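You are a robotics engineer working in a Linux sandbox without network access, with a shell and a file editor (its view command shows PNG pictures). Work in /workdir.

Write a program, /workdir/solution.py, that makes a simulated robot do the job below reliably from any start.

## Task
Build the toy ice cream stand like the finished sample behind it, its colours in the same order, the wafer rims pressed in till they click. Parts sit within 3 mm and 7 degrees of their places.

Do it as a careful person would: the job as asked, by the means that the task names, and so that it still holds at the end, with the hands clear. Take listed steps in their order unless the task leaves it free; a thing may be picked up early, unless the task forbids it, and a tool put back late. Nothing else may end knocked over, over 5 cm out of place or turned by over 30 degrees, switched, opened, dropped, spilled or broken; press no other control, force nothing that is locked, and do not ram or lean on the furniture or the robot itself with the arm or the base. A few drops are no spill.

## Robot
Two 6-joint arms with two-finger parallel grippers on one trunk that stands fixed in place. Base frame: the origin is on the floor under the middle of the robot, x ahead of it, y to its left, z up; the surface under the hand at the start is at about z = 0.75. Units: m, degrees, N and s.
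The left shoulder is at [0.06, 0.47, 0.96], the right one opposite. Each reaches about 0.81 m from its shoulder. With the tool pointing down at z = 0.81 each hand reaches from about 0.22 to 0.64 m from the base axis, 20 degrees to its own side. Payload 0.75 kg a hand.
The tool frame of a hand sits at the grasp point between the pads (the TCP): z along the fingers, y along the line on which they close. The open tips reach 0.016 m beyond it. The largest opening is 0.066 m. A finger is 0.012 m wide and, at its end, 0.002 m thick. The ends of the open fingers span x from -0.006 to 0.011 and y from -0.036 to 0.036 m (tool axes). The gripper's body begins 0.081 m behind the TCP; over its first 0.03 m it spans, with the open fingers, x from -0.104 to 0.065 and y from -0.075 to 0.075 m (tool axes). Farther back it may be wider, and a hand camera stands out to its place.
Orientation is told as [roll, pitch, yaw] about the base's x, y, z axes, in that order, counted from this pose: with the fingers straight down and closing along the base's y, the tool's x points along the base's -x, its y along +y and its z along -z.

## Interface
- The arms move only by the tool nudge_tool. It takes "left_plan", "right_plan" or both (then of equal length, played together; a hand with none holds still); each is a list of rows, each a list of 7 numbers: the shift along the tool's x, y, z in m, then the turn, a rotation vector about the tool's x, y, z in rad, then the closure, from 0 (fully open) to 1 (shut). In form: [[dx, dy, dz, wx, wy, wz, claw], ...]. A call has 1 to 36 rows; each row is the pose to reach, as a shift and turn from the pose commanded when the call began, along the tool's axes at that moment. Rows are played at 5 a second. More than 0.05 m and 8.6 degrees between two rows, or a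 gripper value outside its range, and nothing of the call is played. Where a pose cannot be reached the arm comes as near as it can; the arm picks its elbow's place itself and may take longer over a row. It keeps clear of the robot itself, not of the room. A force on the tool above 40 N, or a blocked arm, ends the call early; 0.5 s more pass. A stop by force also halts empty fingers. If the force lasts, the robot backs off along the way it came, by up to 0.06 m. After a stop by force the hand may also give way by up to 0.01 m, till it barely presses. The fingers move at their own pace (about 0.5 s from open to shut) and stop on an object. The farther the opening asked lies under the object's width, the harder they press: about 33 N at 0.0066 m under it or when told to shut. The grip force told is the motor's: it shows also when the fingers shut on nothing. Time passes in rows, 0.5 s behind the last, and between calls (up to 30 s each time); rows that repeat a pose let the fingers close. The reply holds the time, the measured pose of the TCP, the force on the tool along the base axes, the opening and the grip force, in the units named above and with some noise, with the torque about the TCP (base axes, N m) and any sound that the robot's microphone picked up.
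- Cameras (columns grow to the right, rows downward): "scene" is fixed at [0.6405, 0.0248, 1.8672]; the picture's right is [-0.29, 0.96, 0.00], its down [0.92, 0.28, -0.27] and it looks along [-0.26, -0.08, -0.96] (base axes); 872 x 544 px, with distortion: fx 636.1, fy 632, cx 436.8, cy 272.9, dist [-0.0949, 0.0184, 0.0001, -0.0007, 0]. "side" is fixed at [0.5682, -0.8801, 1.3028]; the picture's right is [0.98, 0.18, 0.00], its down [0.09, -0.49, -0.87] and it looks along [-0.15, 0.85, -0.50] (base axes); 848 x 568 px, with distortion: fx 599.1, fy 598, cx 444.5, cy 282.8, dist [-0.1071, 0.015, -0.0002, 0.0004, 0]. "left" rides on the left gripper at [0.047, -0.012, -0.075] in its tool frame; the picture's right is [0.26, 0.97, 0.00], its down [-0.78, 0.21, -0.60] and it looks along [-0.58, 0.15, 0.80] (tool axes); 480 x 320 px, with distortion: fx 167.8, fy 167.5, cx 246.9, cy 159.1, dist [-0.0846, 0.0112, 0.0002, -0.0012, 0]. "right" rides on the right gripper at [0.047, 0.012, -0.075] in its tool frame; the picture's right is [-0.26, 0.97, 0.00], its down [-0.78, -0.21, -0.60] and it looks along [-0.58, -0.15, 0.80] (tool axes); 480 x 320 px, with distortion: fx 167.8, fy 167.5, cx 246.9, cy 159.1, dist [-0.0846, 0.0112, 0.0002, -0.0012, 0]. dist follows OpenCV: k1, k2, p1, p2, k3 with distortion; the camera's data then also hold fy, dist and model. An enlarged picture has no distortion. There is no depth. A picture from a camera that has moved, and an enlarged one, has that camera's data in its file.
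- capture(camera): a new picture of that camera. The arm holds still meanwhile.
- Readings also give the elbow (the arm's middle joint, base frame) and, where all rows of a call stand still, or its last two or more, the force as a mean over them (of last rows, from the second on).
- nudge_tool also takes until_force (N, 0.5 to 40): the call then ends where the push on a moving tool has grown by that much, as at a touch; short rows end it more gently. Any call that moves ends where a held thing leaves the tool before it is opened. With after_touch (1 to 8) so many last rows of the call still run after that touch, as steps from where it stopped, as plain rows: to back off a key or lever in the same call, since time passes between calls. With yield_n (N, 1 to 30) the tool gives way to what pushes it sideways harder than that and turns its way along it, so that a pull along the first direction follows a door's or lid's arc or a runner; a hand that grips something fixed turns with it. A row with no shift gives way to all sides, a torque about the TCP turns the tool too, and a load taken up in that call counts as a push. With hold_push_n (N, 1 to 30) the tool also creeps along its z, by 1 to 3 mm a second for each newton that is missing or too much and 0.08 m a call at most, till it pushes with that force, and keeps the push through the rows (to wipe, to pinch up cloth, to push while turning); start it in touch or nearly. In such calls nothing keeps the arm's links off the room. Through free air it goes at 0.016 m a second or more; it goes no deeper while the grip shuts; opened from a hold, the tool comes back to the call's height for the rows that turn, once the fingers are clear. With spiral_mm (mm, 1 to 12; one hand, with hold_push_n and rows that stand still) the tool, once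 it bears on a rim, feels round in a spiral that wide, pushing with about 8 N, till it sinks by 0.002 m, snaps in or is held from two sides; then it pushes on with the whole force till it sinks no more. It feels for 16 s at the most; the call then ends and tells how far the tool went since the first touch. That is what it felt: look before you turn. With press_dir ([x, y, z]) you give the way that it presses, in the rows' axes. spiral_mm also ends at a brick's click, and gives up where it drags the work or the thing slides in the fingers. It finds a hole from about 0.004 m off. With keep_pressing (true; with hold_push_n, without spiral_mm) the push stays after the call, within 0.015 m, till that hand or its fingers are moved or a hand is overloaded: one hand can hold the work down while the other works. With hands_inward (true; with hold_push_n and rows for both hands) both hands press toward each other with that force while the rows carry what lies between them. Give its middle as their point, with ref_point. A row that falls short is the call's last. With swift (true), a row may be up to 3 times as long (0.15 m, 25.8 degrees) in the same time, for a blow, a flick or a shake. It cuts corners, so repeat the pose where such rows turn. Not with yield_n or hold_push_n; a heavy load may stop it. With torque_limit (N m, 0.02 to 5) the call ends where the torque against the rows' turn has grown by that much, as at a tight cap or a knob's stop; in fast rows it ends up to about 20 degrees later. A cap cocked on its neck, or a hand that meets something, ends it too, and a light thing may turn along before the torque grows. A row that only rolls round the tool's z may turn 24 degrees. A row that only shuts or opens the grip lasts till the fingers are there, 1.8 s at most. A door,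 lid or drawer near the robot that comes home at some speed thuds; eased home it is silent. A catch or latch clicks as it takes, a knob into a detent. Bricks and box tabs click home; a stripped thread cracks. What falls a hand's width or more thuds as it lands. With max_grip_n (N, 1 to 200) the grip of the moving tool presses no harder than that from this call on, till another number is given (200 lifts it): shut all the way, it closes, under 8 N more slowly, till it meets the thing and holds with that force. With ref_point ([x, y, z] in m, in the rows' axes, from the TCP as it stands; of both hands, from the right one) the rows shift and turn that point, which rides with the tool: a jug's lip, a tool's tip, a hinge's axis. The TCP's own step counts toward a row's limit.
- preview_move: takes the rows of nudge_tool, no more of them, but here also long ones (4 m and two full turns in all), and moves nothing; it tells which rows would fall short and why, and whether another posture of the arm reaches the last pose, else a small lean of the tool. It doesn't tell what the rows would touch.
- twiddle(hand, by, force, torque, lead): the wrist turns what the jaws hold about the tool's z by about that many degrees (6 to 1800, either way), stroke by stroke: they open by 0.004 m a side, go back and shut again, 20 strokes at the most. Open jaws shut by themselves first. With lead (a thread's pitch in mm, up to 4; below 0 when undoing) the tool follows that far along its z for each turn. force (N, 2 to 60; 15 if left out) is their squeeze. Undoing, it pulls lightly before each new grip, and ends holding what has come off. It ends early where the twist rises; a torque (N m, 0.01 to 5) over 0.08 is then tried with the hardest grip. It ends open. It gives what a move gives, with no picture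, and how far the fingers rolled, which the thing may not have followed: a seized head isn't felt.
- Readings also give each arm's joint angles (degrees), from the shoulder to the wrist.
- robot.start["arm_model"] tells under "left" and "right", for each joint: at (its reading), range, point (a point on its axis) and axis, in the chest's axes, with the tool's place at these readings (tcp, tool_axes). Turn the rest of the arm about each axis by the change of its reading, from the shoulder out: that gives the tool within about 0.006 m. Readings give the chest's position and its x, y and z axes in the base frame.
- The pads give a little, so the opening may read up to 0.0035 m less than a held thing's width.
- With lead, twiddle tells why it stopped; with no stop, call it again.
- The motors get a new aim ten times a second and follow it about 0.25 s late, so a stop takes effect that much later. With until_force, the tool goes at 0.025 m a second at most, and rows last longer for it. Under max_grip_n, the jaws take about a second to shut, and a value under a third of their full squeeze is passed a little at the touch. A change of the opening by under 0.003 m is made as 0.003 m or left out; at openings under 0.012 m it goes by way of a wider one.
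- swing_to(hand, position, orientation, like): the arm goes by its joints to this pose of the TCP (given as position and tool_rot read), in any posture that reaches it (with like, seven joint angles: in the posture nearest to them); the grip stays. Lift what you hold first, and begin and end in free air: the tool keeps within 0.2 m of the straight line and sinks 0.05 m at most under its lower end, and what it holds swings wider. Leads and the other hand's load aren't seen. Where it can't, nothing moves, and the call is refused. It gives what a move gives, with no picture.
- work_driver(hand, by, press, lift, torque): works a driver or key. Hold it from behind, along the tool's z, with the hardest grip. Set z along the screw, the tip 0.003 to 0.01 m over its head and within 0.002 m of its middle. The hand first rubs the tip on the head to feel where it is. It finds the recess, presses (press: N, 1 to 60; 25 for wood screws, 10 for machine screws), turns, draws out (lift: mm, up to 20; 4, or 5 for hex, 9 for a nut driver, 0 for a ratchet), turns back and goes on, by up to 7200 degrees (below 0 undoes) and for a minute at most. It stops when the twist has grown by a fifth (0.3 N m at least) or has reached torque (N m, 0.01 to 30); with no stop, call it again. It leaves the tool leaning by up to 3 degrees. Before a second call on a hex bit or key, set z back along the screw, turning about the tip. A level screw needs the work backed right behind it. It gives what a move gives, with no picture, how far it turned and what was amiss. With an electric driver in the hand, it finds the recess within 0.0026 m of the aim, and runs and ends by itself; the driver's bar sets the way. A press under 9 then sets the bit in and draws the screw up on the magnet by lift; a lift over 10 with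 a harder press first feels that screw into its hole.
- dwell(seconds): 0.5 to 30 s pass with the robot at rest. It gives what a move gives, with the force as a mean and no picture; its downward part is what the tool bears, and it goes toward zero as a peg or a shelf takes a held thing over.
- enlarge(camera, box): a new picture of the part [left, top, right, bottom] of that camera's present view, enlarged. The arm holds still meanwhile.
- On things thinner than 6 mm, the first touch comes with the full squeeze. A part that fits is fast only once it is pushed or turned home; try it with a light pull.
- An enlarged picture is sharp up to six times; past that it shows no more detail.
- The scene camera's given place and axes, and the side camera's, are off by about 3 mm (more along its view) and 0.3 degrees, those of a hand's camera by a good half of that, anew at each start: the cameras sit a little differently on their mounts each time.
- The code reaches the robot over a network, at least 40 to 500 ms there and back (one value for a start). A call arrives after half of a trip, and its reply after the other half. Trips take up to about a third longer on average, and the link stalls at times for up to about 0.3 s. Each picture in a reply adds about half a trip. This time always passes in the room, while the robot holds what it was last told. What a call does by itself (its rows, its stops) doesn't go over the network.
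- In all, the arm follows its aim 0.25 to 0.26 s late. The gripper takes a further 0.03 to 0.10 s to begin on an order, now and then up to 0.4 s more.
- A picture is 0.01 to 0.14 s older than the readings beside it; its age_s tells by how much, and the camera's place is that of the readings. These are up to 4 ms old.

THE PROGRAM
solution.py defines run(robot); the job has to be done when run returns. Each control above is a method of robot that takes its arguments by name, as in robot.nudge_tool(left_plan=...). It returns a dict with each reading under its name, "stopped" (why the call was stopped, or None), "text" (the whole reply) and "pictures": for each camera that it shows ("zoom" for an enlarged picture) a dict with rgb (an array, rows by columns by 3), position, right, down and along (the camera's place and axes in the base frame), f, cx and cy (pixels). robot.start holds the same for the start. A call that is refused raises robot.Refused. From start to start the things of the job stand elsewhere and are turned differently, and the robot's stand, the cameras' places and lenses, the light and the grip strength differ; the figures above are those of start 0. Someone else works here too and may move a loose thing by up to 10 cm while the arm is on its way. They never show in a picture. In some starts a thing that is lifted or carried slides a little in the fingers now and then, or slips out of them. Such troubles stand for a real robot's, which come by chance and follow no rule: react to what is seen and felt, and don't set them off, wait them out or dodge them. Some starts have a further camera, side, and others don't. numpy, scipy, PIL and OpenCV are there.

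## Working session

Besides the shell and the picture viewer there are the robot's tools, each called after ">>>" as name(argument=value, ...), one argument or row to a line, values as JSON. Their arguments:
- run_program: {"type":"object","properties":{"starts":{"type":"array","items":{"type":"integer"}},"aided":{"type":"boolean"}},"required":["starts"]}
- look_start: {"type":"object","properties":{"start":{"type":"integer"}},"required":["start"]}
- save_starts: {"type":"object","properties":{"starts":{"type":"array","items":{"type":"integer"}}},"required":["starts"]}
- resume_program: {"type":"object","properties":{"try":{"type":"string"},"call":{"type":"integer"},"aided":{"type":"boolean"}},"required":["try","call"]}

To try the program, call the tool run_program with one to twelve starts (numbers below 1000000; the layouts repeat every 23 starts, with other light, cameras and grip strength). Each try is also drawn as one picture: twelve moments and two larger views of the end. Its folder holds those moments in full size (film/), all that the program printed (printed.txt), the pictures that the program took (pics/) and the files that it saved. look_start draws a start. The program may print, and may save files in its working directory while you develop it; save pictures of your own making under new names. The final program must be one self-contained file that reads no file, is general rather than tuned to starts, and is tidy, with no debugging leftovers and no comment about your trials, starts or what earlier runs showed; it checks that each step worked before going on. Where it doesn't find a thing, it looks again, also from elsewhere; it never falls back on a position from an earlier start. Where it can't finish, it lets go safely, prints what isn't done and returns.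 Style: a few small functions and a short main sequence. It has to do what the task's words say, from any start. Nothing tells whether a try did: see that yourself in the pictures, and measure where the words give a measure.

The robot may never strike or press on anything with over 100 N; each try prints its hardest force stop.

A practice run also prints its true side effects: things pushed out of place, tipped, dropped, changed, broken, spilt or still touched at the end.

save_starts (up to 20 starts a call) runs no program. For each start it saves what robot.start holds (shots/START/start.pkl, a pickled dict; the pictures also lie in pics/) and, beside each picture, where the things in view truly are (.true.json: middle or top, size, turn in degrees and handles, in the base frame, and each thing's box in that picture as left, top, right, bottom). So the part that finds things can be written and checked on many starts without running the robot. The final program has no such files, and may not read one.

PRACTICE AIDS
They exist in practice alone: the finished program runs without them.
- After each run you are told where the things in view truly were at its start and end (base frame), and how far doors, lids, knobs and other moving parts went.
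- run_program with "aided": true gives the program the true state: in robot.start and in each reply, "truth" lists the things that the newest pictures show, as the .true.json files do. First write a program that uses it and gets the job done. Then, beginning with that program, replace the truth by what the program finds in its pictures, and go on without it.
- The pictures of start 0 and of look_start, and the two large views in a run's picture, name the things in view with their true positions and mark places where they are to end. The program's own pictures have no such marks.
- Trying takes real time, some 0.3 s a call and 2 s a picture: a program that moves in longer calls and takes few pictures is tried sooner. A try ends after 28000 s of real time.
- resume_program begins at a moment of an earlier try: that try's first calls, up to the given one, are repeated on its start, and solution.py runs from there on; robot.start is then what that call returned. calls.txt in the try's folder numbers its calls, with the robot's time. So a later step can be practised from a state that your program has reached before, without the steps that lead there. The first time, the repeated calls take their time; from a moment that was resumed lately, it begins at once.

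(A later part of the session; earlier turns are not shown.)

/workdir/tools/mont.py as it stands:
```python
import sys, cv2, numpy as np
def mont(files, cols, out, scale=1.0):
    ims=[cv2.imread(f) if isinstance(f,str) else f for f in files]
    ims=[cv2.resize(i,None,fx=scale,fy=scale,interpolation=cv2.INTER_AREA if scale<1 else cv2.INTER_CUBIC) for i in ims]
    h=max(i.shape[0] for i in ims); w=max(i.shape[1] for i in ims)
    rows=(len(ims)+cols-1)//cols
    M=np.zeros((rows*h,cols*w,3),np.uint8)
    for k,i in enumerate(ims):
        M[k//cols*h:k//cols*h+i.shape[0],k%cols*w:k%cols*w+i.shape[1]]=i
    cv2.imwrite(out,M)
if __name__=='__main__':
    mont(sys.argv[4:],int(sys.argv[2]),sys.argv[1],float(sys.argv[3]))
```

```bash
cd /workdir && cat src/p3_arm.py src/p4_finding.py
```

```text
# ---------------------------------------------------------------- arms

UPPER, FORE, HAND, BEND = .3058, .3, .19975, 78.775 * DEG
HAND_TO_TOOL = np.array([[0, 0, 1.], [0, 1, 0], [-1, 0, 0]])
DOWN = np.diag([-1., 1, -1])
SIDES = {'left': 1, 'right': -1}
OPENING = 66 * MM
# The joints, here: waist, shoulder, elbow, forearm roll, wrist pitch, wrist roll.
LOW, HIGH = np.array([[-150, -85, 26, -150, 10, -170], [150, 66, 165, 150, 120, 170]]) * DEG
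PLAY = np.array([.29, .47, .41, .1, .12, .15]) * DEG   # how far friction leaves each behind its aim
GIVE = np.array([0, .77, .71, 6.3, 3.3, 0]) * DEG      # how far each gives to the arm's weight
STIFFNESS = np.array([43, 265, 227, 10.4, 37, 10.4])   # N m / rad
SCATTER = .13 * DEG                                    # of where each comes to rest


def links(q):
    """Elbow, wrist and tool pose, from the shoulder."""
    q = np.moveaxis(q, -1, 0)
    waist = rz(q[0])
    elbow = (waist @ ry(q[1] - BEND))[..., 0] * UPPER
    forearm = waist @ ry(q[1] + q[2] - np.pi / 2)
    wrist = elbow + forearm[..., 0] * FORE
    hand = forearm @ rx(q[3]) @ ry(q[4]) @ rx(q[5])
    return elbow, wrist, pose(hand @ HAND_TO_TOOL, wrist + hand[..., 0] * HAND)


def forward(q):
    return links(q)[2]


def backward(T):
    """The joint angles for tool poses; not a number where the arm is too short."""
    x, y, z = np.moveaxis(T[..., :3, 3] - HAND * T[..., :3, 2], -1, 0)
    c = (x * x + y * y + z * z - UPPER ** 2 - FORE ** 2) / (2 * UPPER * FORE)
    bend = np.arccos(np.where(np.abs(c) < 1, c, np.nan))
    rise = np.arctan2(z, np.hypot(x, y)) + np.arctan2(FORE * np.sin(bend), UPPER + FORE * c)
    waist = np.arctan2(y, x)
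    M = np.swapaxes(rz(waist) @ ry(np.nan_to_num(bend - rise)), -1, -2) @ T[..., :3, :3] @ HAND_TO_TOOL.T
    return np.stack([waist, BEND - rise, np.pi / 2 - BEND + bend, np.arctan2(M[..., 1, 0], -M[..., 2, 0]),
                     np.arccos(np.clip(M[..., 0, 0], -1, 1)), np.arctan2(M[..., 0, 1], M[..., 0, 2])], -1)


def in_range(q):
    return ((q > LOW) & (q < HIGH)).all(-1)


def sag(q, push=0.0):
    """By how much the aim of each joint has to lead it to bear the arm's weight and push down with this force."""
    elbow, wrist, T = links(q[..., None, :] + np.vstack([np.eye(6) * TINY, np.zeros(6)]))
    height = elbow[..., 2] / UPPER + .73 * (wrist - elbow)[..., 2] / FORE + .09 * T[..., 2, 2]
    strain = GIVE * height[..., None] - push / STIFFNESS * T[..., 2, 3, None]
    return (np.diagonal(strain, 0, -2, -1) - strain[..., 6, :]) / TINY


def between(A, B, step, turn_step=5 * DEG):
    """Poses on the straight way from A to B, ending with B."""
    x = untwist(B @ inv(A), A[:3, 3])
    n = int(np.ceil(max(norm(x[:3]) / step, norm(x[3:]) / turn_step, 1)))
    return twist(np.outer(np.arange(1, n + 1) / n, x), A[:3, 3]) @ A


def joint_line(a, b):
    """Joint angles on the straight way from a to b, close enough for one row each."""
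    fine = np.linspace(a, b, 200)
    T = forward(fine)
    shifts = norm(np.diff(T[:, :3, 3], axis=0)) / .03
    turns = norm(np.diff(T[:, :3, :3], axis=0).reshape(-1, 9)) / np.sqrt(2) / (6.5 * DEG)
    rows = np.r_[0, np.cumsum(np.maximum(np.maximum(shifts, turns), np.abs(b - a).max() / 200 / (8 * DEG)) + 1e-9)]
    marks = np.linspace(0, rows[-1], int(rows[-1]) + 2)[1:]
    return a + np.outer(np.interp(marks, rows, np.linspace(0, 1, 200)), b - a)


class Arm:
    """One arm.  errors holds what its readings are off by: the joints' zeros, its stand, its camera's mount."""

    SPREAD = np.r_[[2 * DEG] * 6, [.006, .006, .003], [.4 * DEG] * 3, [.0013, .0013, .0035], [.25 * DEG] * 3]

    def __init__(self, robot, name):
        self.robot, self.name, self.side = robot, name, SIDES[name]
        self.shoulder = np.array([.06, .47 * self.side, .96])
        self.errors, self.claw, self.table = np.zeros(18), 0.0, None
        self.read(robot.start)
        self.aim, self.goal, self.slack, self.doubt = self.q + sag(self.q), self.q, np.zeros(6), np.full(6, SCATTER ** 2)
        self.mount = inv(self.T) @ View(robot.start['pictures'][name]).T

    def read(self, reply):
        self.reply, self.gap = reply, reply[self.name + '_finger_gap']
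        self.q = np.radians(reply[self.name + '_joint angles'])[[0, 1, 3, 4, 5, 6]] * self.mirror(-self.side)
        R = Rotation.from_euler('xyz', reply[self.name + '_tool_rot'], degrees=True).as_matrix() @ DOWN
        self.read_pose(pose(R, reply[self.name + '_position']))

    def read_pose(self, T):
        """The pose is read more finely than the joints are."""
        q = backward(shift(*-self.shoulder) @ T)
        if np.abs(q - self.q).max() < 2 * DEG:
            self.q = q

    @staticmethod
    def mirror(side):
        return np.array([side, 1, 1, side, 1, side])

    def stand(self, errors):
        return shift(*self.shoulder) @ twist(errors[6:12])

    def tool_at(self, q, errors=None):
        errors = self.errors if errors is None else errors
        return self.stand(errors) @ forward(q + errors[:6])

    def camera_at(self, q, errors):
        return self.tool_at(q, errors) @ self.mount @ twist(errors[12:])

    def look(self, things):
        """A picture from the hand's camera."""
        view = View(self.robot.capture(camera=self.name)['pictures'][self.name], self)
        self.read_pose(view.T @ inv(self.mount))
        view.q, view.T = self.q, self.camera_at(self.q, self.errors)
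        view.blind = cv2.dilate(view.paint(hand_shape(round(self.gap / MM))[:2], self.T), np.ones((7, 7)))
        return view.lit(things)

    @staticmethod
    def zoom(whole, point, radius):
        """The part of a hand's picture around the point, as a camera that faces it would show it."""
        part, along = copy.copy(whole), unit(point - whole.eye)
        right = unit(np.cross(whole.T[:3, 1], along))
        part.T, part.dist, part.memory = pose(np.c_[right, np.cross(along, right), along], whole.eye), np.zeros(5), {}
        part.focal, half = whole.focal * 1.5, int(min(radius * whole.scale(point) * 1.5, 250))
        part.size, part.centre = np.full(2, 2 * half + 1), np.full(2, half)
        rays = np.dstack([*(np.mgrid[-half:half + 1, -half:half + 1][::-1] / part.focal[:, None, None]), np.ones(part.size)])
        pixels = whole.project(apply(part.T, rays)).astype(np.float32)
        part.rgb, part.blind = cv2.remap(whole.rgb, pixels, None, cv2.INTER_LINEAR), (~whole.shows(pixels)).astype(np.uint8)
        return part

    @property
    def T(self):
        return self.tool_at(self.q)

    def joints(self, T):
        return backward(inv(self.stand(self.errors)) @ T) - self.errors[:6]

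    def play(self, aims):
        """Sends the joints' aims as rows."""
        rows = [[*untwist(T).tolist(), self.claw] for T in inv(forward(self.aim)) @ forward(aims)]
        self.read(self.robot.nudge_tool(**{self.name + '_plan': rows}))
        self.aim = aims[-1]
        if self.reply['stopped']:
            self.aim, self.doubt = self.q, np.full(6, DEG ** 2)
            raise Failed(f'the {self.name} arm was stopped')

    def follow(self, path, touching=False, push=0.0):
        """Goes through these joint angles, leading each joint by what weight, friction and a downward push take.
        In free air, where it arrives tells by how much the aims are off."""
        if not np.isfinite(path).all():
            raise Failed('out of reach')
        for first in range(0, len(path), 36):
            part, before = path[first:first + 36], self.q
            leads = []
            for step in np.diff([self.goal if touching else self.q, *part], axis=0):
                self.slack = np.clip(self.slack * (len(path) > 1 or touching) + step / SCATTER, -1, 1)
                leads.append(PLAY * self.slack)
            self.play(part + sag(part, push) + leads)
            self.goal = part[-1]
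            if not touching:
                self.doubt += np.square(.01 * (self.q - before)) + np.square(.2 * SCATTER)
                rest = self.q + sag(self.q)
                slid = (np.abs(self.slack) == 1) & (np.abs(self.q - before) > SCATTER)
                gain = slid * self.doubt / (self.doubt + SCATTER ** 2)
                self.aim = np.clip(self.aim + gain * (rest + PLAY * self.slack - self.aim), rest - PLAY - 2 * SCATTER, rest + PLAY + 2 * SCATTER)
                self.doubt *= 1 - gain

    def move(self, T, step=.02):
        self.follow(self.joints(between(self.T, T, step)))

    def slide(self, *poses, step=1.5 * MM, push=0.0):
        """Moves in touch with something: on from the last goal, whether or not the tool has reached that."""
        ways = [between(A, B, step, 1.5 * DEG) for A, B in itertools.pairwise([self.tool_at(self.goal), *poses])]
        self.follow(self.joints(np.concatenate(ways)), True, push)

    def settle(self, T, within=1 * MM, point=ORIGIN, tries=6):
        """Corrects the pose till this point of the tool is where it would be at T."""
        for _ in range(tries):
            if norm(apply(T, point) - apply(self.T, point)) < within and apart(T, self.T)[1] < .8 * DEG:
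                return True
            self.move(T)
        return False

    def grip(self, gap, **options):
        self.claw = float(np.clip(1 - gap / OPENING, 0, 1))
        rows = [[0, 0, 0, 0, 0, 0, self.claw]] * 2
        self.read(self.robot.nudge_tool(**{self.name + '_plan': rows}, **options))


# ---------------------------------------------------------------- finding things

class Camera:
    """The overhead camera.  errors holds what its given pose is off by."""

    SPREAD = np.r_[.003, .003, .006, [.3 * DEG] * 3]

    def __init__(self, robot):
        self.robot, self.errors, self.table = robot, np.zeros(6), None
        self.mount = View(robot.start['pictures']['scene']).T

    def camera_at(self, _, errors):
        return self.mount @ twist(errors)

    def view(self, picture):
        view = View(picture, self)
        view.T = self.camera_at(None, self.errors)
        return view

    def look(self, things):
        return self.view(self.robot.capture(camera='scene')['pictures']['scene']).lit(things)

    def zoom(self, whole, point, radius):
        """An enlarged view of what lies this near to the point, or of as much of it as shows."""
        size = whole.size
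        half = np.clip(radius * whole.scale(point) / size[1], 1 / 12, .45) * size
        middle = np.clip(whole.project(point), half, size - half)
        box = np.round(np.r_[middle - half, middle + half]).astype(int).tolist()
        return self.view(self.robot.enlarge(camera='scene', box=box)['pictures']['zoom'])


def resting(kind, R, spot, floor=TABLE):
    """The pose of a part that is turned by R, with its middle over the spot, on the floor."""
    shape = SHAPES[kind]
    return pose(R, np.r_[spot[:2] - (R @ shape.middle)[:2], floor - (shape.corners @ R[2]).min()])


# How a thing may lie: its tilt, its turns about its own axis, the step and end of its headings, how likely it is.
FLAT = [(0, [0], 3, 180, 1)]
LYING = {
    'base': FLAT, 'deck': FLAT, 'rack': FLAT, 'board': FLAT,
    'pillar': [(0, [0], 10, 60, 1), (90, [0], 10, 360, .95)],
    'cone': [(71.7, [0], 10, 360, 1), (180, [0], 10, 60, .95), (0, [0], 10, 60, .85),
             (50, [0, 30], 20, 360, .95), (90, [0, 30], 20, 360, .9)],
    'rim': [(0, [0], 6, 60, 1), (180, [0], 6, 60, .85), (90, [0], 15, 360, .85)],
    'scoop': [(0, [0], 5, 33, 1), (38, [0, 11, 22], 15, 360, .85), (116, [0, 11, 22], 15, 360, .75)],
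}


def open_to_view(view, known):
    """The mask of the pixels that show the work table and no known thing."""
    top = box(140, 800, -700, 720, 750, 751)
    mask = view.paint([top, box(620, 800, -300, 400, 750, 960)], np.eye(4)) & (1 - view.blind)
    for thing in known:
        if thing.kind not in ('base', 'deck', 'rack', 'board', 'plinth'):
            mask &= 1 - view.paint(thing.shape.solids, thing.T)
    return mask


def unexplained(view, colour, known):
    """How much each pixel shows of this colour, apart from the known things that have it too."""
    key = colour, *(thing.T.tobytes() for thing in known)
    if key in view.memory:
        return view.memory[key]
    mask = open_to_view(view, known)
    for thing in known:
        if set(kindred(thing.colour)) & set(kindred(colour)) or thing.kind == 'plinth':
            mask &= 1 - cv2.dilate(view.paint(thing.shape.solids, thing.T), np.ones((5, 5)))
    return view.memory.setdefault(key, view.share(*kindred(colour)) * mask)


def slide(view, guesses, known, cells=36):
    """Slides each guess (a list of things) to where its colours fit the view best; best guess first."""
    first = guesses[0]
    middle = np.mean([t.middle for t in first], 0)
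    radius = max(norm(t.middle - middle) + t.shape.radius for t in first)
    factor = min(1, cells / radius / view.scale(middle))
    canvas = view.around(view.project(middle), factor, [int(2.6 * cells) | 1] * 2)
    against = view.share(*BACKGROUND) * (1 - view.blind)
    evidence = {c: cv2.resize(unexplained(view, c, known) - against, None, fx=factor, fy=factor, interpolation=cv2.INTER_AREA)
                for c in {t.colour for t in first}}
    found = []
    for things in guesses:
        covered, score = canvas.blind.copy(), 0
        for thing in sorted(things, key=lambda t: -t.middle[2]):
            mask = canvas.paint(thing.shape.solids, thing.T) & (1 - covered)
            covered |= mask
            score = score + cv2.filter2D(evidence[thing.colour], -1, mask.astype(np.float32), borderType=cv2.BORDER_CONSTANT)
        _, best, _, pixel = cv2.minMaxLoc(score)
        to = view.ground((np.array(pixel) + .5) / factor - .5, middle[2])[0]
        found.append((best, [t.at(shift(*(to - middle)) @ t.T) for t in things]))
    return [things for _, things in sorted(found, key=lambda f: -f[0])]


def spread(sideways, upward, tilt, heading):
    """How far a pose may be off, in mm and degrees."""
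    return np.array([sideways * MM, sideways * MM, upward * MM, tilt * DEG, tilt * DEG, heading * DEG])


def fitted(things, views, how_far, others, reaches=(8, 6, 4, 3, 2, 1.5), axes=np.eye(3)):
    """The things laid on their edges in the views, and the share of their border that was found."""
    motion, share = align(things, views, pose(axes, things[0].middle), how_far, others, reaches)
    return [t.at(motion @ t.T) for t in things], share


def overlap(thing, view, known):
    """How well the thing covers the patch of its colour, from 0 to 1."""
    own, mask = unexplained(view, thing.colour, known), view.paint(thing.shape.solids, thing.T)
    for hole in thing.shape.holes * (thing.kind == 'deck'):
        cv2.fillConvexPoly(mask, np.round(view.project(apply(thing.T, hole))).astype(np.int32), 0)
    near = cv2.dilate(mask, np.ones((int(.016 * view.scale(thing.middle)) | 1,) * 2))
    return (own * mask).sum() / ((own * near).sum() + (view.share(*BACKGROUND) * (1 - view.blind) * mask).sum() + 1)


def identify(view, kinds, colour, spot, known, more_views):
    """The thing of one of these kinds that fits best near the spot, and how well it does."""
    trials = []
    for kind in kinds:
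        for tilt, rolls, step, end, odds in LYING[kind]:
            guesses = [[Thing(kind, resting(kind, rz(heading * DEG) @ rx(tilt * DEG) @ rz(roll * DEG), spot), colour)]
                       for roll in rolls for heading in range(0, end, step)]
            how_far = spread(6, 10, 12, 10) if kind == 'cone' else spread(4, 1.5, 2 if tilt else .05, 10)
            for guess in slide(view, guesses, known)[:3 if kind in ('cone', 'scoop') else 1]:
                (thing,), share = fitted(guess, [view], how_far, known)
                trials.append((odds * share * overlap(thing, view, known), thing, how_far))
    trials.sort(key=lambda trial: -trial[0])
    score, best = trials[0][:2]
    if more_views and best.kind == 'cone':
        again = [fitted([thing], [view, *more_views], how_far, known, (5, 4, 3, 2, 1.5)) for _, thing, how_far in trials[:8]]
        best = max(again, key=lambda trial: trial[1])[0][0]
    return best, score


def search(view, kinds, colour, known, more_views=()):
    """One more thing of this colour in the view, or None."""
    radius = SHAPES[kinds[0]].radius
    patches = unexplained(view, colour, known).copy()
    for _ in range(4):
        blur = max(1, .45 * radius * view.scale(view.ground(view.centre, TABLE)[0]))
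        _, strength, _, pixel = cv2.minMaxLoc(cv2.GaussianBlur(patches, (0, 0), blur))
        if strength < .06:
            break
        spot = view.ground(np.array(pixel, float), TABLE + .02)[0]
        thing, score = identify(view.camera.zoom(view, spot, radius * 1.25 + .03), kinds, colour, spot, known, more_views)
        if score > .3:
            return thing
        cv2.circle(patches, pixel, int(2 * blur), 0, -1)
    return None


def find_body(view, things, known, swing):
    """Finds things that stand together, turned by up to swing degrees from how they are given."""
    for headings in (np.linspace(-swing, swing, swing // 5 + 1), range(-8, 9, 2)):
        turns = twist(np.outer(headings, spread(0, 0, 0, 1)), things[0].middle)
        things = slide(view, [[t.at(motion @ t.T) for t in things] for motion in turns], known)[0]
    things, _ = fitted(things, [view], spread(8, .1, .01, 3), known, (4, 3, 2))
    middle = np.mean([t.middle for t in things], 0)
    return fitted(things, [view.camera.zoom(view, middle, .2)], spread(3, .1, .01, 1), known, (4, 3, 2, 1.5))
```

```bash
cd /workdir && cat src/p5_calibration.py src/p6_planning.py src/p7_world.py src/p8_job.py
```

```text
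# ---------------------------------------------------------------- calibration

PARK = np.array([30, -28, 116, 0, 92, 0]) * DEG
LOOKOUTS = np.array([(-21, -5, 122, 0, 63, 0), (-10, 6, 116, -42, 53, -150), (-55, 34, 72, 20, 43, -120),
                     (-64, 4, 117, 35, 61, -60), (-32, 26, 80, 0, 93, -22), (-39, 25, 86, -6, 35, 0),
                     (-60, 28, 76, 0, 77, 90), (-27, 4, 121, 16, 20, 129)]) * DEG


def first_errors(arm, views, things):
    """The arm's errors roughly, from where each of its pictures seems to have been taken."""
    seen = []
    for view in views:
        view.T = arm.camera_at(view.q, arm.errors)
        sure = sum(share > .6 for _, _, share in seen) >= 3
        pivot, how_far = apply(view.T, np.array([0, 0, -.03])), spread(4, 4, 1, 1) if sure else spread(10, 10, 3.5, 3.5)
        motion, share = align(things, [view], pose(p=pivot), how_far, start=rough_align(things, view, pivot, how_far))
        seen.append((view.q, inv(motion) @ view.T, share))

        def misses(errors):
            off = [untwist(inv(T) @ arm.camera_at(q, errors)) * share ** 2 for q, T, share in seen]
            return np.r_[(off / spread(2, 2, .4, .4)).ravel(), errors / arm.SPREAD]

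        arm.errors = least_squares(misses, arm.errors, x_scale=arm.SPREAD, loss='soft_l1').x


def leeway(thing):
    """How far a thing may be from where the overhead camera saw it."""
    return spread(4, 4, 5, 5) if tilt_of(thing.T) > 5 * DEG else spread(4, .1, .02, 5)


def adjust(cameras, views, bodies, reaches=(3, 2, 1.5, 1.5)):
    """Fits the errors of all cameras and the poses of all bodies (lists of things) to the views at once."""
    spreads = [camera.SPREAD for camera in cameras] + [leeway(body[0]) for body in bodies]
    columns = np.split(np.arange(sum(map(len, spreads))), np.cumsum(list(map(len, spreads)))[:-1])
    x = np.concatenate([camera.errors for camera in cameras] + [np.zeros(6)] * len(bodies))
    things = sum(bodies, [])
    for reach in reaches:
        rows = []
        for view in views:
            camera = view.camera
            view.T = camera.camera_at(view.q, camera.errors)
            jolts = view.T @ inv([camera.camera_at(view.q, camera.errors + d) for d in np.eye(len(camera.SPREAD)) * TINY])
            for body, own in zip(bodies, columns[len(cameras):]):
                motions = np.concatenate([jolts, twist(np.eye(6) * TINY, body[0].middle)])
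                part = np.vstack([edge_rows(thing, view, things, reach, motions) for thing in body])
                rows.append(np.zeros((len(part), len(x) + 4)))
                rows[-1][:, np.r_[columns[cameras.index(camera)], own, -4:0]] = part
        step, _ = best_step(np.vstack(rows), reach, np.concatenate(spreads), x)
        x += step
        for camera, own in zip(cameras, columns):
            camera.errors = x[own]
        for body, own in zip(bodies, columns[len(cameras):]):
            motion = twist(step[own], body[0].middle)
            for thing in body:
                thing.T = motion @ thing.T
    for view in views:
        view.T = view.camera.camera_at(view.q, view.camera.errors)


# ---------------------------------------------------------------- planning

# How each part can be held: its width there, the heading of the grip, the height of the contact,
# how far the fingertips reach past it (mm and degrees), and a cost.
GRIPS = {
    'pillar': [(23.8, 0, 48, (9,), 0), (27.4, 30, 48, (9,), 4)],
    'deck': [(55.8, 0, 5, (3.5, 2, .5, -1, -2.5), 0)],
    'cone': [(47.5, 0, 67, (9,), 0), (54.8, 30, 67, (9,), 1)],
    'rim': [(50.9, 0, 12.7, (8, 5, 2), 0)],
    'scoop': [(47, 0, 26, (7,), 0)],
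}
LIKE_SIDES = {'pillar': 6, 'deck': 2, 'cone': 6, 'rim': 6, 'scoop': 24}
LIFT = {'pillar': .035, 'deck': .035, 'cone': .066, 'rim': .03, 'scoop': .035}
PAD_X, SPARE, BACK_OFF, FAR = 2.5 * MM, 9, .055, .03
PLATFORM_X, PLATFORM_Z = .178, .833
MOVE_COST = 8


def sides_of(kind):
    """The turns about its own axis that leave a part as it is."""
    return pose(rz(np.arange(LIKE_SIDES[kind]) * 2 * np.pi / LIKE_SIDES[kind]))


class Grip:
    """A way to hold a part.  G is the tool's pose in the part's frame."""

    def __init__(self, width, heading, height, bite, lean, cost):
        self.width, self.opening, self.cost = width * MM, min(round(width) + SPARE, 66), cost
        self.G = pose(rz(heading * DEG) @ ry(lean * DEG) @ DOWN, (0, 0, height * MM)) @ shift(-PAD_X, 0, bite * MM - TIP)


@functools.cache
def grips_of(kind):
    grips = [Grip(width, heading, height, bite, lean, cost + .25 * (bites[0] - bite))
             for width, heading, height, bites, cost in GRIPS[kind] for bite in bites for lean in range(-170, 181, 10)]
    return [g for g in grips if min(s.distance(apply(inv(g.G), SHAPES[kind].skin)).min() for s in hand_shape(g.opening)) > 2 * MM]


class Place:
    """A pose for a part, on the table or on a support that may still be moved."""

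    def __init__(self, support, T):
        self.support, self.offset = support, inv(support.T) @ T if support else T

    @property
    def T(self):
        return self.support.T @ self.offset if self.support else self.offset


class Room:
    """What a hand has to keep clear of."""

    def __init__(self, things, clutter, wall):
        self.things, self.wall = things, wall
        edge = np.linspace((PLATFORM_X, -.62, PLATFORM_Z), (PLATFORM_X, .62, PLATFORM_Z), 200)
        self.points = np.vstack([apply(t.T, t.shape.skin) for t in things] + [clutter, edge])

    def off_furniture(self, points):
        x, z = points[..., 0], points[..., 2]
        return np.minimum(np.minimum(z - TABLE, self.wall - x), np.maximum(x - PLATFORM_X, z - PLATFORM_Z)).min(-1)

    def clearance(self, solids, poses):
        """How near the solids come to any of the things at each of these poses, up to FAR."""
        corners = apply(poses, np.vstack([s.corners for s in solids]))
        low, high = corners.min((0, 1)) - FAR, corners.max((0, 1)) + FAR
        points = apply(inv(poses), self.points[((self.points > low) & (self.points < high)).all(1)])
        least = np.full(len(poses), FAR)
        for solid in solids:
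            i, j = np.nonzero(np.square(points - solid.middle).sum(2) < (solid.radius + FAR) ** 2)
            np.minimum.at(least, i, solid.distance(points[i, j]))
        for thing in self.things:
            i, j = np.nonzero(np.square(corners - thing.middle).sum(2) < (thing.shape.radius + FAR) ** 2)
            if len(i):
                np.minimum.at(least, i, thing.shape.distance(apply(inv(thing.T), corners[i, j])))
        return least

    def off_forearm(self, arm, q):
        elbow, wrist, _ = links(q)
        along = arm.shoulder + np.linspace(elbow, wrist, 7).reshape(-1, 3)
        return cdist(along, self.points[self.points[:, 2] > along[:, 2].min() - .08]).min(initial=1) - .045


def way_in(T, lift):
    """Tool poses on the two ways to and from T: along the fingers and from straight above."""
    T = T[..., None, :, :]
    return np.concatenate([T @ pose(p=np.outer([0, .2, .5, 1], -UP * BACK_OFF)), pose(p=np.outer([.25, .55, 1], UP * lift)) @ T], -3)


def effort(arm, T, kind, opening, room):
    """How awkward each of the tool poses T is for the arm; infinite where it is out of the question."""
    cost = np.full(len(T), np.inf)
    lean = np.arccos(np.clip(-T[:, 2, 2], -1, 1))
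    i = np.flatnonzero(lean < 72 * DEG)
    q = arm.joints(way_in(T[i], LIFT[kind])[:, [0, 3, 6]])
    floor = room.off_furniture(apply(T[i], np.vstack([s.corners for s in hand_shape(opening)])))
    fine = in_range(q).all(1) & (np.ptp(q, axis=1).max(1) < 50 * DEG) & (floor > 1.2 * MM)
    stretch = np.maximum(0, 50 * DEG - q[:, :, 2].min(1)) / (14 * DEG)
    flat_wrist = np.maximum(0, 30 * DEG - q[:, :, 4].min(1)) / (14 * DEG)
    cost[i] = np.where(fine, (lean[i] / (40 * DEG)) ** 2 + (lean[i] / (55 * DEG)) ** 6 + stretch ** 2 + flat_wrist ** 2, np.inf)
    return cost


def crowding(arm, T, kind, opening, room):
    """The cost of coming near other things on the way to and from the tool pose T."""
    free = min(room.clearance(hand_shape(opening), way_in(T, LIFT[kind])).min(), room.off_forearm(arm, arm.joints(T)))
    return 16 * MM / (max(free, 0) + 1 * MM) + 3 * max(0, 1 - free / MM) if free > -3 * MM else np.inf


def route(arms, thing, goals, stations, room, doubt):
    """The cheapest way to get a part to one of the goals, by way of stations if need be.

    Returns its cost and its first move: the arm, its grip, its pose at the part, and the place to take it to."""
    kind, grips = thing.kind, grips_of(thing.kind)
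    places = [thing, *goals, *stations]
    tools = np.array([place.T for place in places])[:, None, None] @ sides_of(kind) @ np.array([g.G for g in grips])[:, None]
    cost = np.full((len(places), len(arms), *tools.shape[1:3]), np.inf)
    for (a, arm), opening in itertools.product(enumerate(arms), {g.opening for g in grips}):
        same = np.array([g.opening == opening for g in grips])
        cost[:, a, same] = effort(arm, tools[:, same].reshape(-1, 4, 4), kind, opening, room).reshape(len(places), same.sum(), -1)
    cost[0] += doubt * np.random.default_rng(doubt).random(cost.shape[1:]) * 2
    per_move, least, checked = np.tile([MOVE_COST + g.cost for g in grips], len(arms)), cost.min(3), set()
    while True:
        C = least.reshape(len(places), -1)
        to_go, plans = np.r_[np.inf, np.zeros(len(goals)), np.full(len(stations), np.inf)], []
        for _ in range(3 if len(stations) else 1):
            onward = C + to_go[:, None]
            whole = C + onward.min(0) + per_move
            plans.append((whole.argmin(1), onward.argmin(0)))
            to_go = np.minimum(to_go, whole.min(1))
        if to_go[0] == np.inf:
            return np.inf, None
        at, stops = 0, []
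        for best_grip, best_place in reversed(plans):
            if not 0 < at <= len(goals):
                a, g = divmod(best_grip[at], len(grips))
                before, at = at, best_place[best_grip[at]]
                stops += [(place, a, g, cost[place, a, g].argmin()) for place in (before, at)]
        unchecked = [stop for stop in stops if stop not in checked]
        if not unchecked:
            (_, a, g, side), (to, *_) = stops[:2]
            return to_go[0], (arms[a], grips[g], tools[0, g, side], places[to])
        for place, a, g, side in set(unchecked):
            checked.add((place, a, g, side))
            cost[place, a, g, side] += crowding(arms[a], tools[place, g, side], kind, grips[g].opening, room)
            least[place, a, g] = cost[place, a, g].min()


def best_release(arm, kind, grip, held, places, room):
    """For a part that sits in the tool's frame at held: the best of the places, turned to its best side, or None."""
    places = [Place(place.support, place.T @ side) for place in places for side in sides_of(kind)]
    tools = np.array([place.T for place in places]) @ inv(held)
    cost = effort(arm, tools, kind, grip.opening, room)
    best, least = None, np.inf
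    for i in np.argsort(cost):
        if cost[i] < least:
            total = cost[i] + crowding(arm, tools[i], kind, grip.opening, room)
            best, least = (places[i], total) if total < least else (best, least)
    return best


def clear_way(arm, goal, room, load=None):
    """The legs of a way by the joints to goal, raised as far as it takes to keep clear of things."""
    def margin(path):
        T = arm.tool_at(path)
        movers = [(hand_shape(round(arm.gap / MM)), T)] + ([(load.shape.solids, T @ load.T)] if load else [])
        return np.min([np.minimum(room.clearance(solids, poses), room.off_furniture(apply(poses, np.vstack([s.corners for s in solids]))))
                       for solids, poses in movers], 0)

    ends, best = margin(np.array([arm.q, goal])), (-np.inf, None)
    for first, last in sorted(itertools.product((0, 5, 11, 20, 32), repeat=2), key=sum):
        stops = [arm.q, arm.q - np.eye(6)[1] * first * DEG, goal - np.eye(6)[1] * last * DEG, goal]
        legs = [joint_line(a, b) for a, b in zip(stops, stops[1:]) if np.abs(a - b).max() > TINY]
        path = np.vstack([np.linspace(a, b, 3)[1:] for a, b in itertools.pairwise(np.vstack([arm.q, *legs]))] or [goal])
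        tips = arm.tool_at(path)[:, :3, 3]
        wanted = np.min([np.full(len(path), .025), *(end - 2 * MM + .3 * norm(tips - arm.tool_at(q)[:3, 3])
                                                     for end, q in zip(ends, (arm.q, goal)))], 0)
        short = min((margin(path) - wanted).min(), room.off_forearm(arm, path), 0)
        best = max(best, (short, legs), key=lambda way: way[0])
        if short == 0:
            break
    return best[1]


# ---------------------------------------------------------------- the state of the work

STAGES = (('pillar', (-1, 1)), ('deck', (0,)), ('cone', (-1, 0, 1)), ('rim', (-1, 0, 1)), ('scoop', (-1, 0, 1)))
INVENTORY = ([('base', 'white'), ('deck', 'teal'), ('rack', 'wood'), ('board', 'wood')] + [('scoop', f) for f in FLAVOURS]
             + [('pillar', 'red')] * 2 + [('cone', 'brown')] * 3 + [('rim', 'tan')] * 3)


class World:
    """What is known: the sample, the base with the parts built on it, the loose things, and other clutter."""

    def __init__(self, robot):
        self.camera, self.arms = Camera(robot), [Arm(robot, name) for name in SIDES]
        self.sample, self.base, self.built, self.loose = [], None, {}, []
        self.flavours, self.clutter, self.view = {}, np.zeros((0, 3)), None

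    @property
    def stand(self):
        return [self.base, *self.built.values()] if self.base else []

    def things(self, *without):
        return [t for t in self.sample + self.stand + self.loose if t not in without]

    def room(self, *without, extra=()):
        return Room(self.things(*without) + list(extra), self.clutter, self.sample[0].T[0, 3] + .08)

    def bodies(self):
        return [body for body in (self.sample, self.stand, *([t] for t in self.loose)) if body]

    def place(self, kind, slot):
        return Place(self.base, self.base.T @ place_of(kind, slot))

    def missing(self):
        left = list(INVENTORY)
        for thing in self.stand + self.loose:
            left.remove((thing.kind, thing.colour))
        return left

    def travel(self, arm, goal, load=None):
        for leg in clear_way(arm, goal, self.room(), load):
            arm.follow(leg)

    def park(self, arm):
        if np.abs(arm.q - PARK * arm.mirror(arm.side)).max() > 5 * DEG:
            self.travel(arm, PARK * arm.mirror(arm.side))

    def look_around(self):
        """Pictures of the table from both hands' cameras."""
        views = []
        for arm in self.arms:
            arm.grip(OPENING)
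            for q in LOOKOUTS * arm.mirror(arm.side):
                arm.follow(joint_line(arm.q, q))
                views.append(arm.look(self.things()))
            arm.follow(joint_line(arm.q, PARK * arm.mirror(arm.side)))
        return views

    def find_missing(self, view, more_views=()):
        for kind, colour in self.missing():
            kinds = [k for k, c in dict.fromkeys(self.missing()) if c == colour]
            thing = search(view, kinds, colour, self.things(), more_views)
            if thing and thing.kind == 'base':
                self.base = thing.at(thing.T @ pose(rz(np.pi * (thing.T[:3, 0] @ self.sample[0].T[:3, 0] < 0))))
            elif thing:
                self.loose.append(thing)

    def begin(self):
        """Finds everything, calibrates the cameras and arms on it, and reads the sample's colours."""
        for arm in self.arms:
            arm.follow(joint_line(arm.q, PARK * arm.mirror(arm.side)))
        view = self.camera.look([])
        self.sample, _ = find_body(view, sample_things(pose(rz(-90 * DEG), (.72, 0, TABLE))), [], 20)
        self.find_missing(view)
        zooms = [self.camera.zoom(view, np.array([x, y, TABLE]), .2) for x in (.33, .62) for y in (-.3, .3)]
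        views = self.look_around()
        for arm in self.arms:
            first_errors(arm, [v for v in views if v.camera is arm], self.things())
        adjust([self.camera, *self.arms], views + zooms, self.bodies())
        self.read_flavours(views + zooms)
        self.loose = [t for t in self.loose if t.kind != 'cone']
        self.survey(views)

    def read_flavours(self, views):
        scoops, votes = [t for t in self.sample if t.kind == 'scoop'], np.zeros((3, 3))
        for view, (i, scoop) in itertools.product(views, enumerate(scoops)):
            pixel = view.project(scoop.middle)
            if view.shows(pixel) and not hidden(scoop.middle[None], view.eye, self.things(scoop))[0]:
                votes[i] += [view.lookup(view.share(flavour), pixel) for flavour in FLAVOURS]
        order = max(itertools.permutations(range(3)), key=lambda order: votes[range(3), order].sum())
        for slot, scoop, i in zip((-1, 0, 1), scoops, order):
            self.flavours[slot] = scoop.colour = FLAVOURS[i]

    def still_there(self, body):
        """Whether the overhead view shows these things where they are believed to be, as far as it shows them."""
        if not self.view.shows(self.view.project(body[0].middle), 15):
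            return True
        moved, share = fitted(body, [self.view], spread(2, .1, .01, 2), self.things(*body), (2, 1.5))
        distance, angle = apart(body[0].T, moved[0].T)
        return share > .4 and distance < 3 * MM

    def survey(self, more_views=()):
        """Checks with the overhead camera that all is where it was, and finds what is not."""
        for arm in self.arms:
            self.park(arm)
        self.view = self.camera.look(self.things())
        self.loose = [t for t in self.loose if self.still_there([t])]
        if not self.still_there(self.stand):
            found, _ = find_body(self.view, self.stand, self.things(*self.stand), 45)
            for thing, new in zip(self.stand, found):
                thing.T = new.T
        self.find_missing(self.view, more_views)
        for view in more_views:
            self.find_missing(view)
        self.find_clutter()

    def find_clutter(self):
        """Points on whatever else lies on the table."""
        grid = np.stack(np.meshgrid(np.arange(.2, .8, .008), np.arange(-.75, .75, .008), [TABLE + .025]), -1).reshape(-1, 3)
        foreign = self.view.share('toy', 'yellow') > .7
        for thing in self.things():
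            foreign &= cv2.dilate(self.view.paint(thing.shape.solids, thing.T), np.ones((9, 9))) == 0
        pixels = self.view.project(grid)
        found = grid[self.view.shows(pixels) & (self.view.lookup(cv2.erode(foreign.astype(np.uint8), np.ones((3, 3))), pixels) > 0)]
        self.clutter = np.vstack([found + UP * z for z in (-.015, 0, .02)])

    def finished(self):
        """The parts of the stand, in the places that they will have."""
        return [Thing(kind, self.place(kind, slot).T, 'any') for kind, slots in STAGES for slot in slots]

    def stations(self, thing):
        """Free places where a part can be put down on its way."""
        room, shape = self.room(thing, extra=self.finished()), thing.shape
        holder = {'cone': ('rack', 14 * MM), 'scoop': ('board', 5 * MM)}.get(thing.kind, ('', 0))
        places = [Place(t, t.T @ shift(x * MM, 0, holder[1])) for t in self.loose if t.kind == holder[0] for x in (-CONE_X, 0, CONE_X)]
        others = self.things(thing)
        places = [p for p in places if all(norm(t.middle - apply(p.T, shape.middle)) > .05 for t in others if t is not p.support)]
        turns = {'cone': rz(np.arange(0, 360, 60) * DEG) @ rx(71.7 * DEG), 'deck': rz(np.array([60, 90, 120]) * DEG)}
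        spots = np.stack(np.meshgrid(np.arange(.29, .63, .04), self.sample[0].T[1, 3] + np.arange(-.4, .41, .05)), -1).reshape(-1, 2)
        poses = np.array([resting(thing.kind, R, spot) for spot in spots for R in turns.get(thing.kind, rz([0, 30 * DEG]))])
        poses = poses[room.clearance(shape.solids, poses) > .024]
        return places + [Place(None, T) for T in np.random.default_rng(0).permutation(poses)[:60]]


# ---------------------------------------------------------------- picking and placing

ENTRY = {'pillar': 16 * MM, 'deck': 20 * MM, 'cone': 20 * MM, 'rim': 13 * MM, 'scoop': 18 * MM}


def above(T, height):
    return shift(z=height) @ T


def refit(world, body, views, how_far):
    """Corrects the pose of things that stand together from these views."""
    found, _ = fitted(body, views, how_far, world.things(*body))
    _, share = fitted(found, views[:1], how_far / 100, world.things(*body), (1.5,))
    if share < .4:
        raise Failed(f'the {body[0].kind} is not where it was')
    for thing, new in zip(body, found):
        thing.T = new.T


def in_hand(world, arm, grip, load, view):
    """Checks that the part is still held, and corrects its pose in the tool's frame from the view."""
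    if not grip.width - 7 * MM < arm.gap < grip.width + 5 * MM:
        raise Failed(f'the {load.kind} is not in the fingers')
    how_far = np.array([3 * MM, .5 * MM, 3 * MM, 1.5 * DEG, 5 * DEG, 1.5 * DEG])
    (found,), share = fitted([load.at(arm.T @ load.T)], [view], how_far, [], axes=arm.T[:3, :3])
    if share < .3:
        raise Failed(f'the {load.kind} does not sit in the fingers as it should')
    load.T = inv(arm.T) @ found.T


def pick(world, arm, grip, T, thing):
    """Takes the part.  Returns it with its pose in the tool's frame."""
    G, views = inv(thing.T) @ T, [world.camera.zoom(world.view, thing.middle, thing.shape.radius + .03)]
    arm.grip(grip.opening * MM)
    world.travel(arm, arm.joints(T @ shift(z=-BACK_OFF)))
    for distance in (BACK_OFF, .024):
        arm.settle(thing.T @ G @ shift(z=-distance), 2 * MM)
        views.insert(0, arm.look(world.things()))
        refit(world, [thing], views, leeway(thing))
    arm.move(thing.T @ G @ shift(z=-4 * MM), .005)
    arm.settle(thing.T @ G, 1 * MM, tries=4)
    arm.grip(0)
    world.loose.remove(thing)
    off = untwist(inv(arm.T) @ thing.T @ G) * [1, 0, 1, 0, 1, 0]
    load = thing.at(twist(off) @ inv(G))
    arm.move(above(arm.T, LIFT[thing.kind]), .006)
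    in_hand(world, arm, grip, load, arm.look(world.things()))
    return load


def lower(arm, load, place):
    T, point = place.T @ inv(load.T), load.T[:3, 3]
    arm.move(above(T, ENTRY[load.kind]), .006)
    arm.settle(above(T, ENTRY[load.kind]), .7 * MM, point)
    arm.move(T, .003)
    arm.settle(T, 1 * MM, point, tries=2)


def put(world, arm, grip, load, place):
    """Sets the part in its place and draws the hand back."""
    place = best_release(arm, load.kind, grip, load.T, [place], world.room())
    world.travel(arm, arm.joints(above(place.T, LIFT[load.kind]) @ inv(load.T)), load)
    arm.settle(above(place.T, LIFT[load.kind]) @ inv(load.T), 3 * MM)
    view = arm.look(world.things())
    in_hand(world, arm, grip, load, view)
    if place.support:
        view.blind |= cv2.dilate(view.paint(load.shape.solids, arm.T @ load.T), np.ones((5, 5)))
        refit(world, world.stand if place.support is world.base else [place.support], [view], leeway(place.support))
    lower(arm, load, place)
    arm.grip(grip.opening * MM)
    arm.move(arm.T @ shift(z=-BACK_OFF), .008)
    return load.at(place.T)


# ---------------------------------------------------------------- the job

def open_places(world):
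    """The kind of part that comes next, and the slots that still lack one."""
    for kind, slots in STAGES:
        left = [slot for slot in slots if (kind, slot) not in world.built]
        if left:
            return kind, left
    return None, []


def next_move(world, doubt):
    kind, slots = open_places(world)
    for with_stations in (False, True):
        options = []
        for slot in slots:
            parts = [t for t in world.loose if t.kind == kind and (kind != 'scoop' or t.colour == world.flavours[slot])]
            routes = [(*route(world.arms, t, [world.place(kind, slot)], world.stations(t) if with_stations else [], world.room(t), doubt), t, slot)
                      for t in parts]
            options += [min(routes, key=lambda r: r[0])]
        cost, move, thing, slot = max(options, key=lambda r: r[0])
        if cost < 2.5 * MOVE_COST or with_stations:
            return move, thing, slot


def run(robot):
    world = World(robot)
    world.begin()
    while open_places(world)[0]:
        (arm, grip, T, place), thing, slot = next_move(world, 0)
        load = pick(world, arm, grip, T, thing)
        thing = put(world, arm, grip, load, place)
        if place.support is world.base:
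            world.built[thing.kind, slot] = thing
        else:
            world.loose.append(thing)
        world.survey()
```

```bash
cd /workdir && cat dev/hooks.py dev/x1.py tools/build.py tools/dm.py; ls runs | tail -30; ls tools dev
```

```text
# ======== development hooks
import pickle,time,traceback
np.set_printoptions(precision=1,suppress=True,linewidth=200)
KINDS={'stand base':'base','cone deck':'deck','stand pillar':'pillar','wafer cone':'cone','wafer rim':'rim','ice cream scoop':'scoop'}
class Spy:
    def __init__(s,r): s.r=r; s.start=r.start; s.Refused=r.Refused; s.n=0; s.truth=[]; s.verbose=False; s.clock=0
    def __getattr__(s,name):
        def f(**k):
            s.n+=1; out=getattr(s.r,name)(**k); s.truth=out.get('truth') or s.truth; s.clock=out.get('clock',s.clock)
            if name in('nudge_tool','dwell'):
                t=[l for l in out['text'].split('\n') if l.strip() and 'allow a turn' not in l and not l.startswith(('left_','right_','clock','chest'))]
                extra={a:b for a,b in k.items() if not a.endswith('_plan')}
                txt=' | '.join(t)
                if out['stopped'] or extra or len(txt)>60 or s.verbose: print(f'      #{s.n}',extra,out['stopped'],txt[:400])
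            return out
        return f
def _draw(view,things,name):
    im=(255*(np.clip(view.rgb[...,::-1],0,255)/255)**.8).astype(np.uint8); k=2 if view.size[0]<600 else 1
    im=cv2.resize(im,None,fx=k,fy=k,interpolation=cv2.INTER_CUBIC)
    for t in things:
        l=Outline(t,view,[o for o in things if o is not t])
        for p,r in zip((l.pixels+.5)*k-.5,l.border): cv2.circle(im,tuple(int(x) for x in np.round(p*16)),12,(0,255,255) if r else (255,255,0),-1,cv2.LINE_AA,4)
    cv2.putText(im,name,(5,22),0,.8,(0,0,255),2)
    cv2.imwrite(f'd{SPY.n:04d}_{name}.jpg',im)
class _P(pickle.Pickler):
    def persistent_id(s,o):
        if o is SPY: return ('spy',)
        if isinstance(o,type) and globals().get(o.__name__) is o: return ('cls',o.__name__)
        if isinstance(o,Shape): return ('shape',[k for k in SHAPES if SHAPES[k] is o][0])
class _U(pickle.Unpickler):
    def persistent_load(s,p): return SPY if p[0]=='spy' else globals()[p[1]] if p[0]=='cls' else SHAPES[p[1]]
View.__getstate__=lambda s:{**s.__dict__,'memory':{},'rgb':s.rgb.astype(np.uint8)}
def _vs(s,d): s.__dict__.update(d); s.rgb=s.rgb.astype(np.float32)
View.__setstate__=_vs
def save_state(tag,*a):
    with open(f'{tag}{SPY.n:04d}.pkl','wb') as f: _P(f).dump((SPY.world,*a))
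def load_state(path):
    out=_U(open(path,'rb')).load(); SPY.world=out[0]; SPY.n=int(path[-8:-4]); return out
@(lambda g:setattr(World,'__init__',(lambda f:lambda s,r:(f(s,r),setattr(SPY,'world',s))[0])(World.__init__)))
def _(): pass
def _d(A,B,p=None):
    x=untwist(B@inv(A),A[:3,3] if p is None else p); return f'{x[:3]*1000}{x[3:]/DEG}'
def _wrap(name,owner=None):
    def deco(g):
        f=getattr(owner,name) if owner else globals()[name]
        h=lambda *a,**k: g(f,*a,**k)
        if owner: setattr(owner,name,h)
        else: globals()[name]=h
    return deco
@_wrap('refit')
def _(f,world,body,views,how_far,*a):
    T=body[0].T
    try: f(world,body,views,how_far,*a)
    finally:
        _draw(views[0],world.things(),'refit_'+body[0].kind)
        print(f'   #{SPY.n} refit',body[0].kind,_d(T,body[0].T),'share %.2f'%fitted(body,views[:1],how_far/100,world.things(*body),(1.5,))[1])
@_wrap('in_hand')
def _(f,world,arm,grip,load,view):
    T=load.T
    try: f(world,arm,grip,load,view)
    finally:
        t=load.at(arm.T@load.T); _draw(view,[t],'hand_'+load.kind)
        print(f'   #{SPY.n} in_hand gap %.1f/%.1f'%(arm.gap*1000,grip.width*1000),_d(T,load.T,np.array([0,0,.008])),'share %.2f'%fitted([t],[view],spread(.01,.01,.01,.01),[],(1.5,))[1])
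@_wrap('pick')
def _(f,world,arm,grip,T,thing):
    G=grip.G; lean=np.arctan2(-G[:2,2]@(rz(np.pi/2)@G[:3,1])[:2],-G[2,2])/DEG
    save_state('pick',arm,grip,T,thing)
    print(f'#{SPY.n} t={SPY.clock:.0f} PICK',thing.kind,thing.colour,thing.middle*1000,'tilt %.0f'%(tilt_of(thing.T)/DEG),arm.name,'w %.1f lean %.0f tool %.0f'%(grip.width*1000,lean,np.arccos(-T[2,2])/DEG),'q',arm.joints(T)/DEG)
    return f(world,arm,grip,T,thing)
@_wrap('put')
def _(f,world,arm,grip,load,place):
    save_state('put',arm,grip,load,place)
    print(f'#{SPY.n} PUT',place.support and place.support.kind,place.T[:3,3]*1000)
    return f(world,arm,grip,load,place)
@_wrap('lower')
def _(f,arm,load,place,*a):
    print(f'   #{SPY.n} lower q',arm.q/DEG); SPY.log=(arm,load,place)
    try: return f(arm,load,place,*a)
    finally: SPY.log=None
@_wrap('play',Arm)
def _(f,arm,aims):
    r=f(arm,aims)
    if SPY.log:
        _,load,place=SPY.log; print(f'      #{SPY.n} at',_d(place.T,arm.T@load.T),'F',np.array(arm.reply[arm.name+'_contact_force']),'gap %.1f'%(arm.gap*1000))
    return r
@_wrap('survey',World)
def _(f,world,*a):
    before=world.things(); f(world,*a); _draw(world.view,world.things(),'survey')
    print(f'   #{SPY.n} survey new:',[(t.kind,(t.middle*1000).round().tolist(),round(tilt_of(t.T)/DEG)) for t in world.things() if t not in before],'missing',world.missing())
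    b=[t for t in SPY.truth if t['name']=='stand base']
    if b:
        B=pose(rz(b[0]['yaw']*DEG),[*b[0]['centre'][:2],TABLE]); out=[]
        for t in SPY.truth:
            p=apply(inv(B),np.array(t['centre']))*1000
            if t['name'] in KINDS and abs(p[0])<130 and abs(p[1])<40 and t is not b[0]: out.append('%s(%.0f,%.0f,%.0f;%d,%d)'%(KINDS[t['name']][:2],*p,(t['yaw']-b[0]['yaw']+30)%60-30,t.get('tilt',0)))
        print('      TRUE base',b[0]['centre'],b[0]['yaw'],*out)
_run=run
def run(robot):
    global SPY
    SPY=Spy(robot); SPY.log=None; t0=time.process_time()
    try: globals().get('experiment',_run)(SPY)
    except Exception: print(traceback.format_exc()[-700:])
    print('END calls',SPY.n,'clock',SPY.clock,'cpu %.0f'%(time.process_time()-t0))

def experiment(robot):
    world,arm,grip,load,place=load_state(glob.glob('/workdir/runs/012_start6/put*.pkl')[0])
    arm.goal,arm.slack,arm.doubt=arm.q,np.zeros(6),np.full(6,SCATTER**2)
    place = best_release(arm, load.kind, grip, load.T, [place], world.room())
    world.travel(arm, arm.joints(above(place.T, LIFT[load.kind]) @ inv(load.T)), load)
    for k,off in enumerate([(0,0),(1.5,0),(0,1.5),(-1.5,0),(0,-1.5),(1,1),(-1,1),(0,0),(0,0),(1,-1),(0,0),(0,0)]):
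        SPY.log=None
        arm.move(above(place.T, LIFT[load.kind]) @ inv(load.T),.006)
        view = arm.look(world.things()); in_hand(world, arm, grip, load, view)
        view.blind |= cv2.dilate(view.paint(load.shape.solids, arm.T @ load.T), np.ones((5, 5)))
        refit(world, world.stand, [view], leeway(place.support))
        side=sides_of('pillar')[k%6]; top=shift(off[0]*MM,off[1]*MM)@above(place.T,.012)@side
        P=lambda ahead,up,tilt=7:top@shift(0,ahead*MM,up*MM)@pose(rx(-tilt*DEG))@inv(side)@inv(load.T)
        arm.move(P(-3,5),.006); arm.settle(P(-3,4),1.2*MM,load.T[:3,3],3)
        SPY.log=(arm,load,place); print('TRY',off,'dir',top[:2,1],_d(place.T,arm.T@load.T))
        arm.slide(P(-3,-3))
        arm.slide(P(3,-4))
        arm.slide(P(2,-7,4))
        ok=(arm.T@load.T)[2,3]<top[2,3]-3*MM; print('   OK' if ok else '   FAIL')
        arm.slide(P(0,-7,0),P(0,6,0))
import glob
import glob,sys
src=''.join(open(f).read() for f in sorted(glob.glob('/workdir/src/p[0-9]_*.py')))
open('/workdir/src/lib.py','w').write(src)
if len(sys.argv)>1:
    open('/workdir/solution.py','w').write(src+''.join(open(f).read() for f in sys.argv[2:]))
import sys,glob,cv2; sys.path[:0]=['/workdir/tools']
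from mont import mont
# dm.py RUNDIR cols scale pattern...
d=glob.glob('/workdir/runs/'+sys.argv[1]+'*')[0]
fs=[f for p in sys.argv[4:] for f in sorted(glob.glob(d+'/**/d'+p+'*.jpg',recursive=True))]
print([f.split('/')[-1][1:-4] for f in fs]); mont(fs,int(sys.argv[2]),'/workdir/v/a.png',float(sys.argv[3]))
002_start1
004_start0
005_start0
005_start3
006_start8
006_start9
007_start0
007_start3
008_start23
008_start24
009_start23
010_start46
010_start47
010_start48
010_start49
010_start50
010_start51
010_start52
010_start53
010_start54
010_start55
010_start56
010_start57
011_start6
012_start6
013_start6
014_start6
015_start6
016_start6
dev:
collect.py
hooks.py
jit.py
x1.py
x2.py

tools:
build.py
bundle.py
calpose.py
dbg.py
dims.py
dm.py
errfit.py
fake.py
handloc.py
mont.py
plot.py
sagfit.py
sagfit2.py
scoopfit.py
show.py
step2.py
stepresp.py
t_cal.py
t_plan.py
t_survey.py
```

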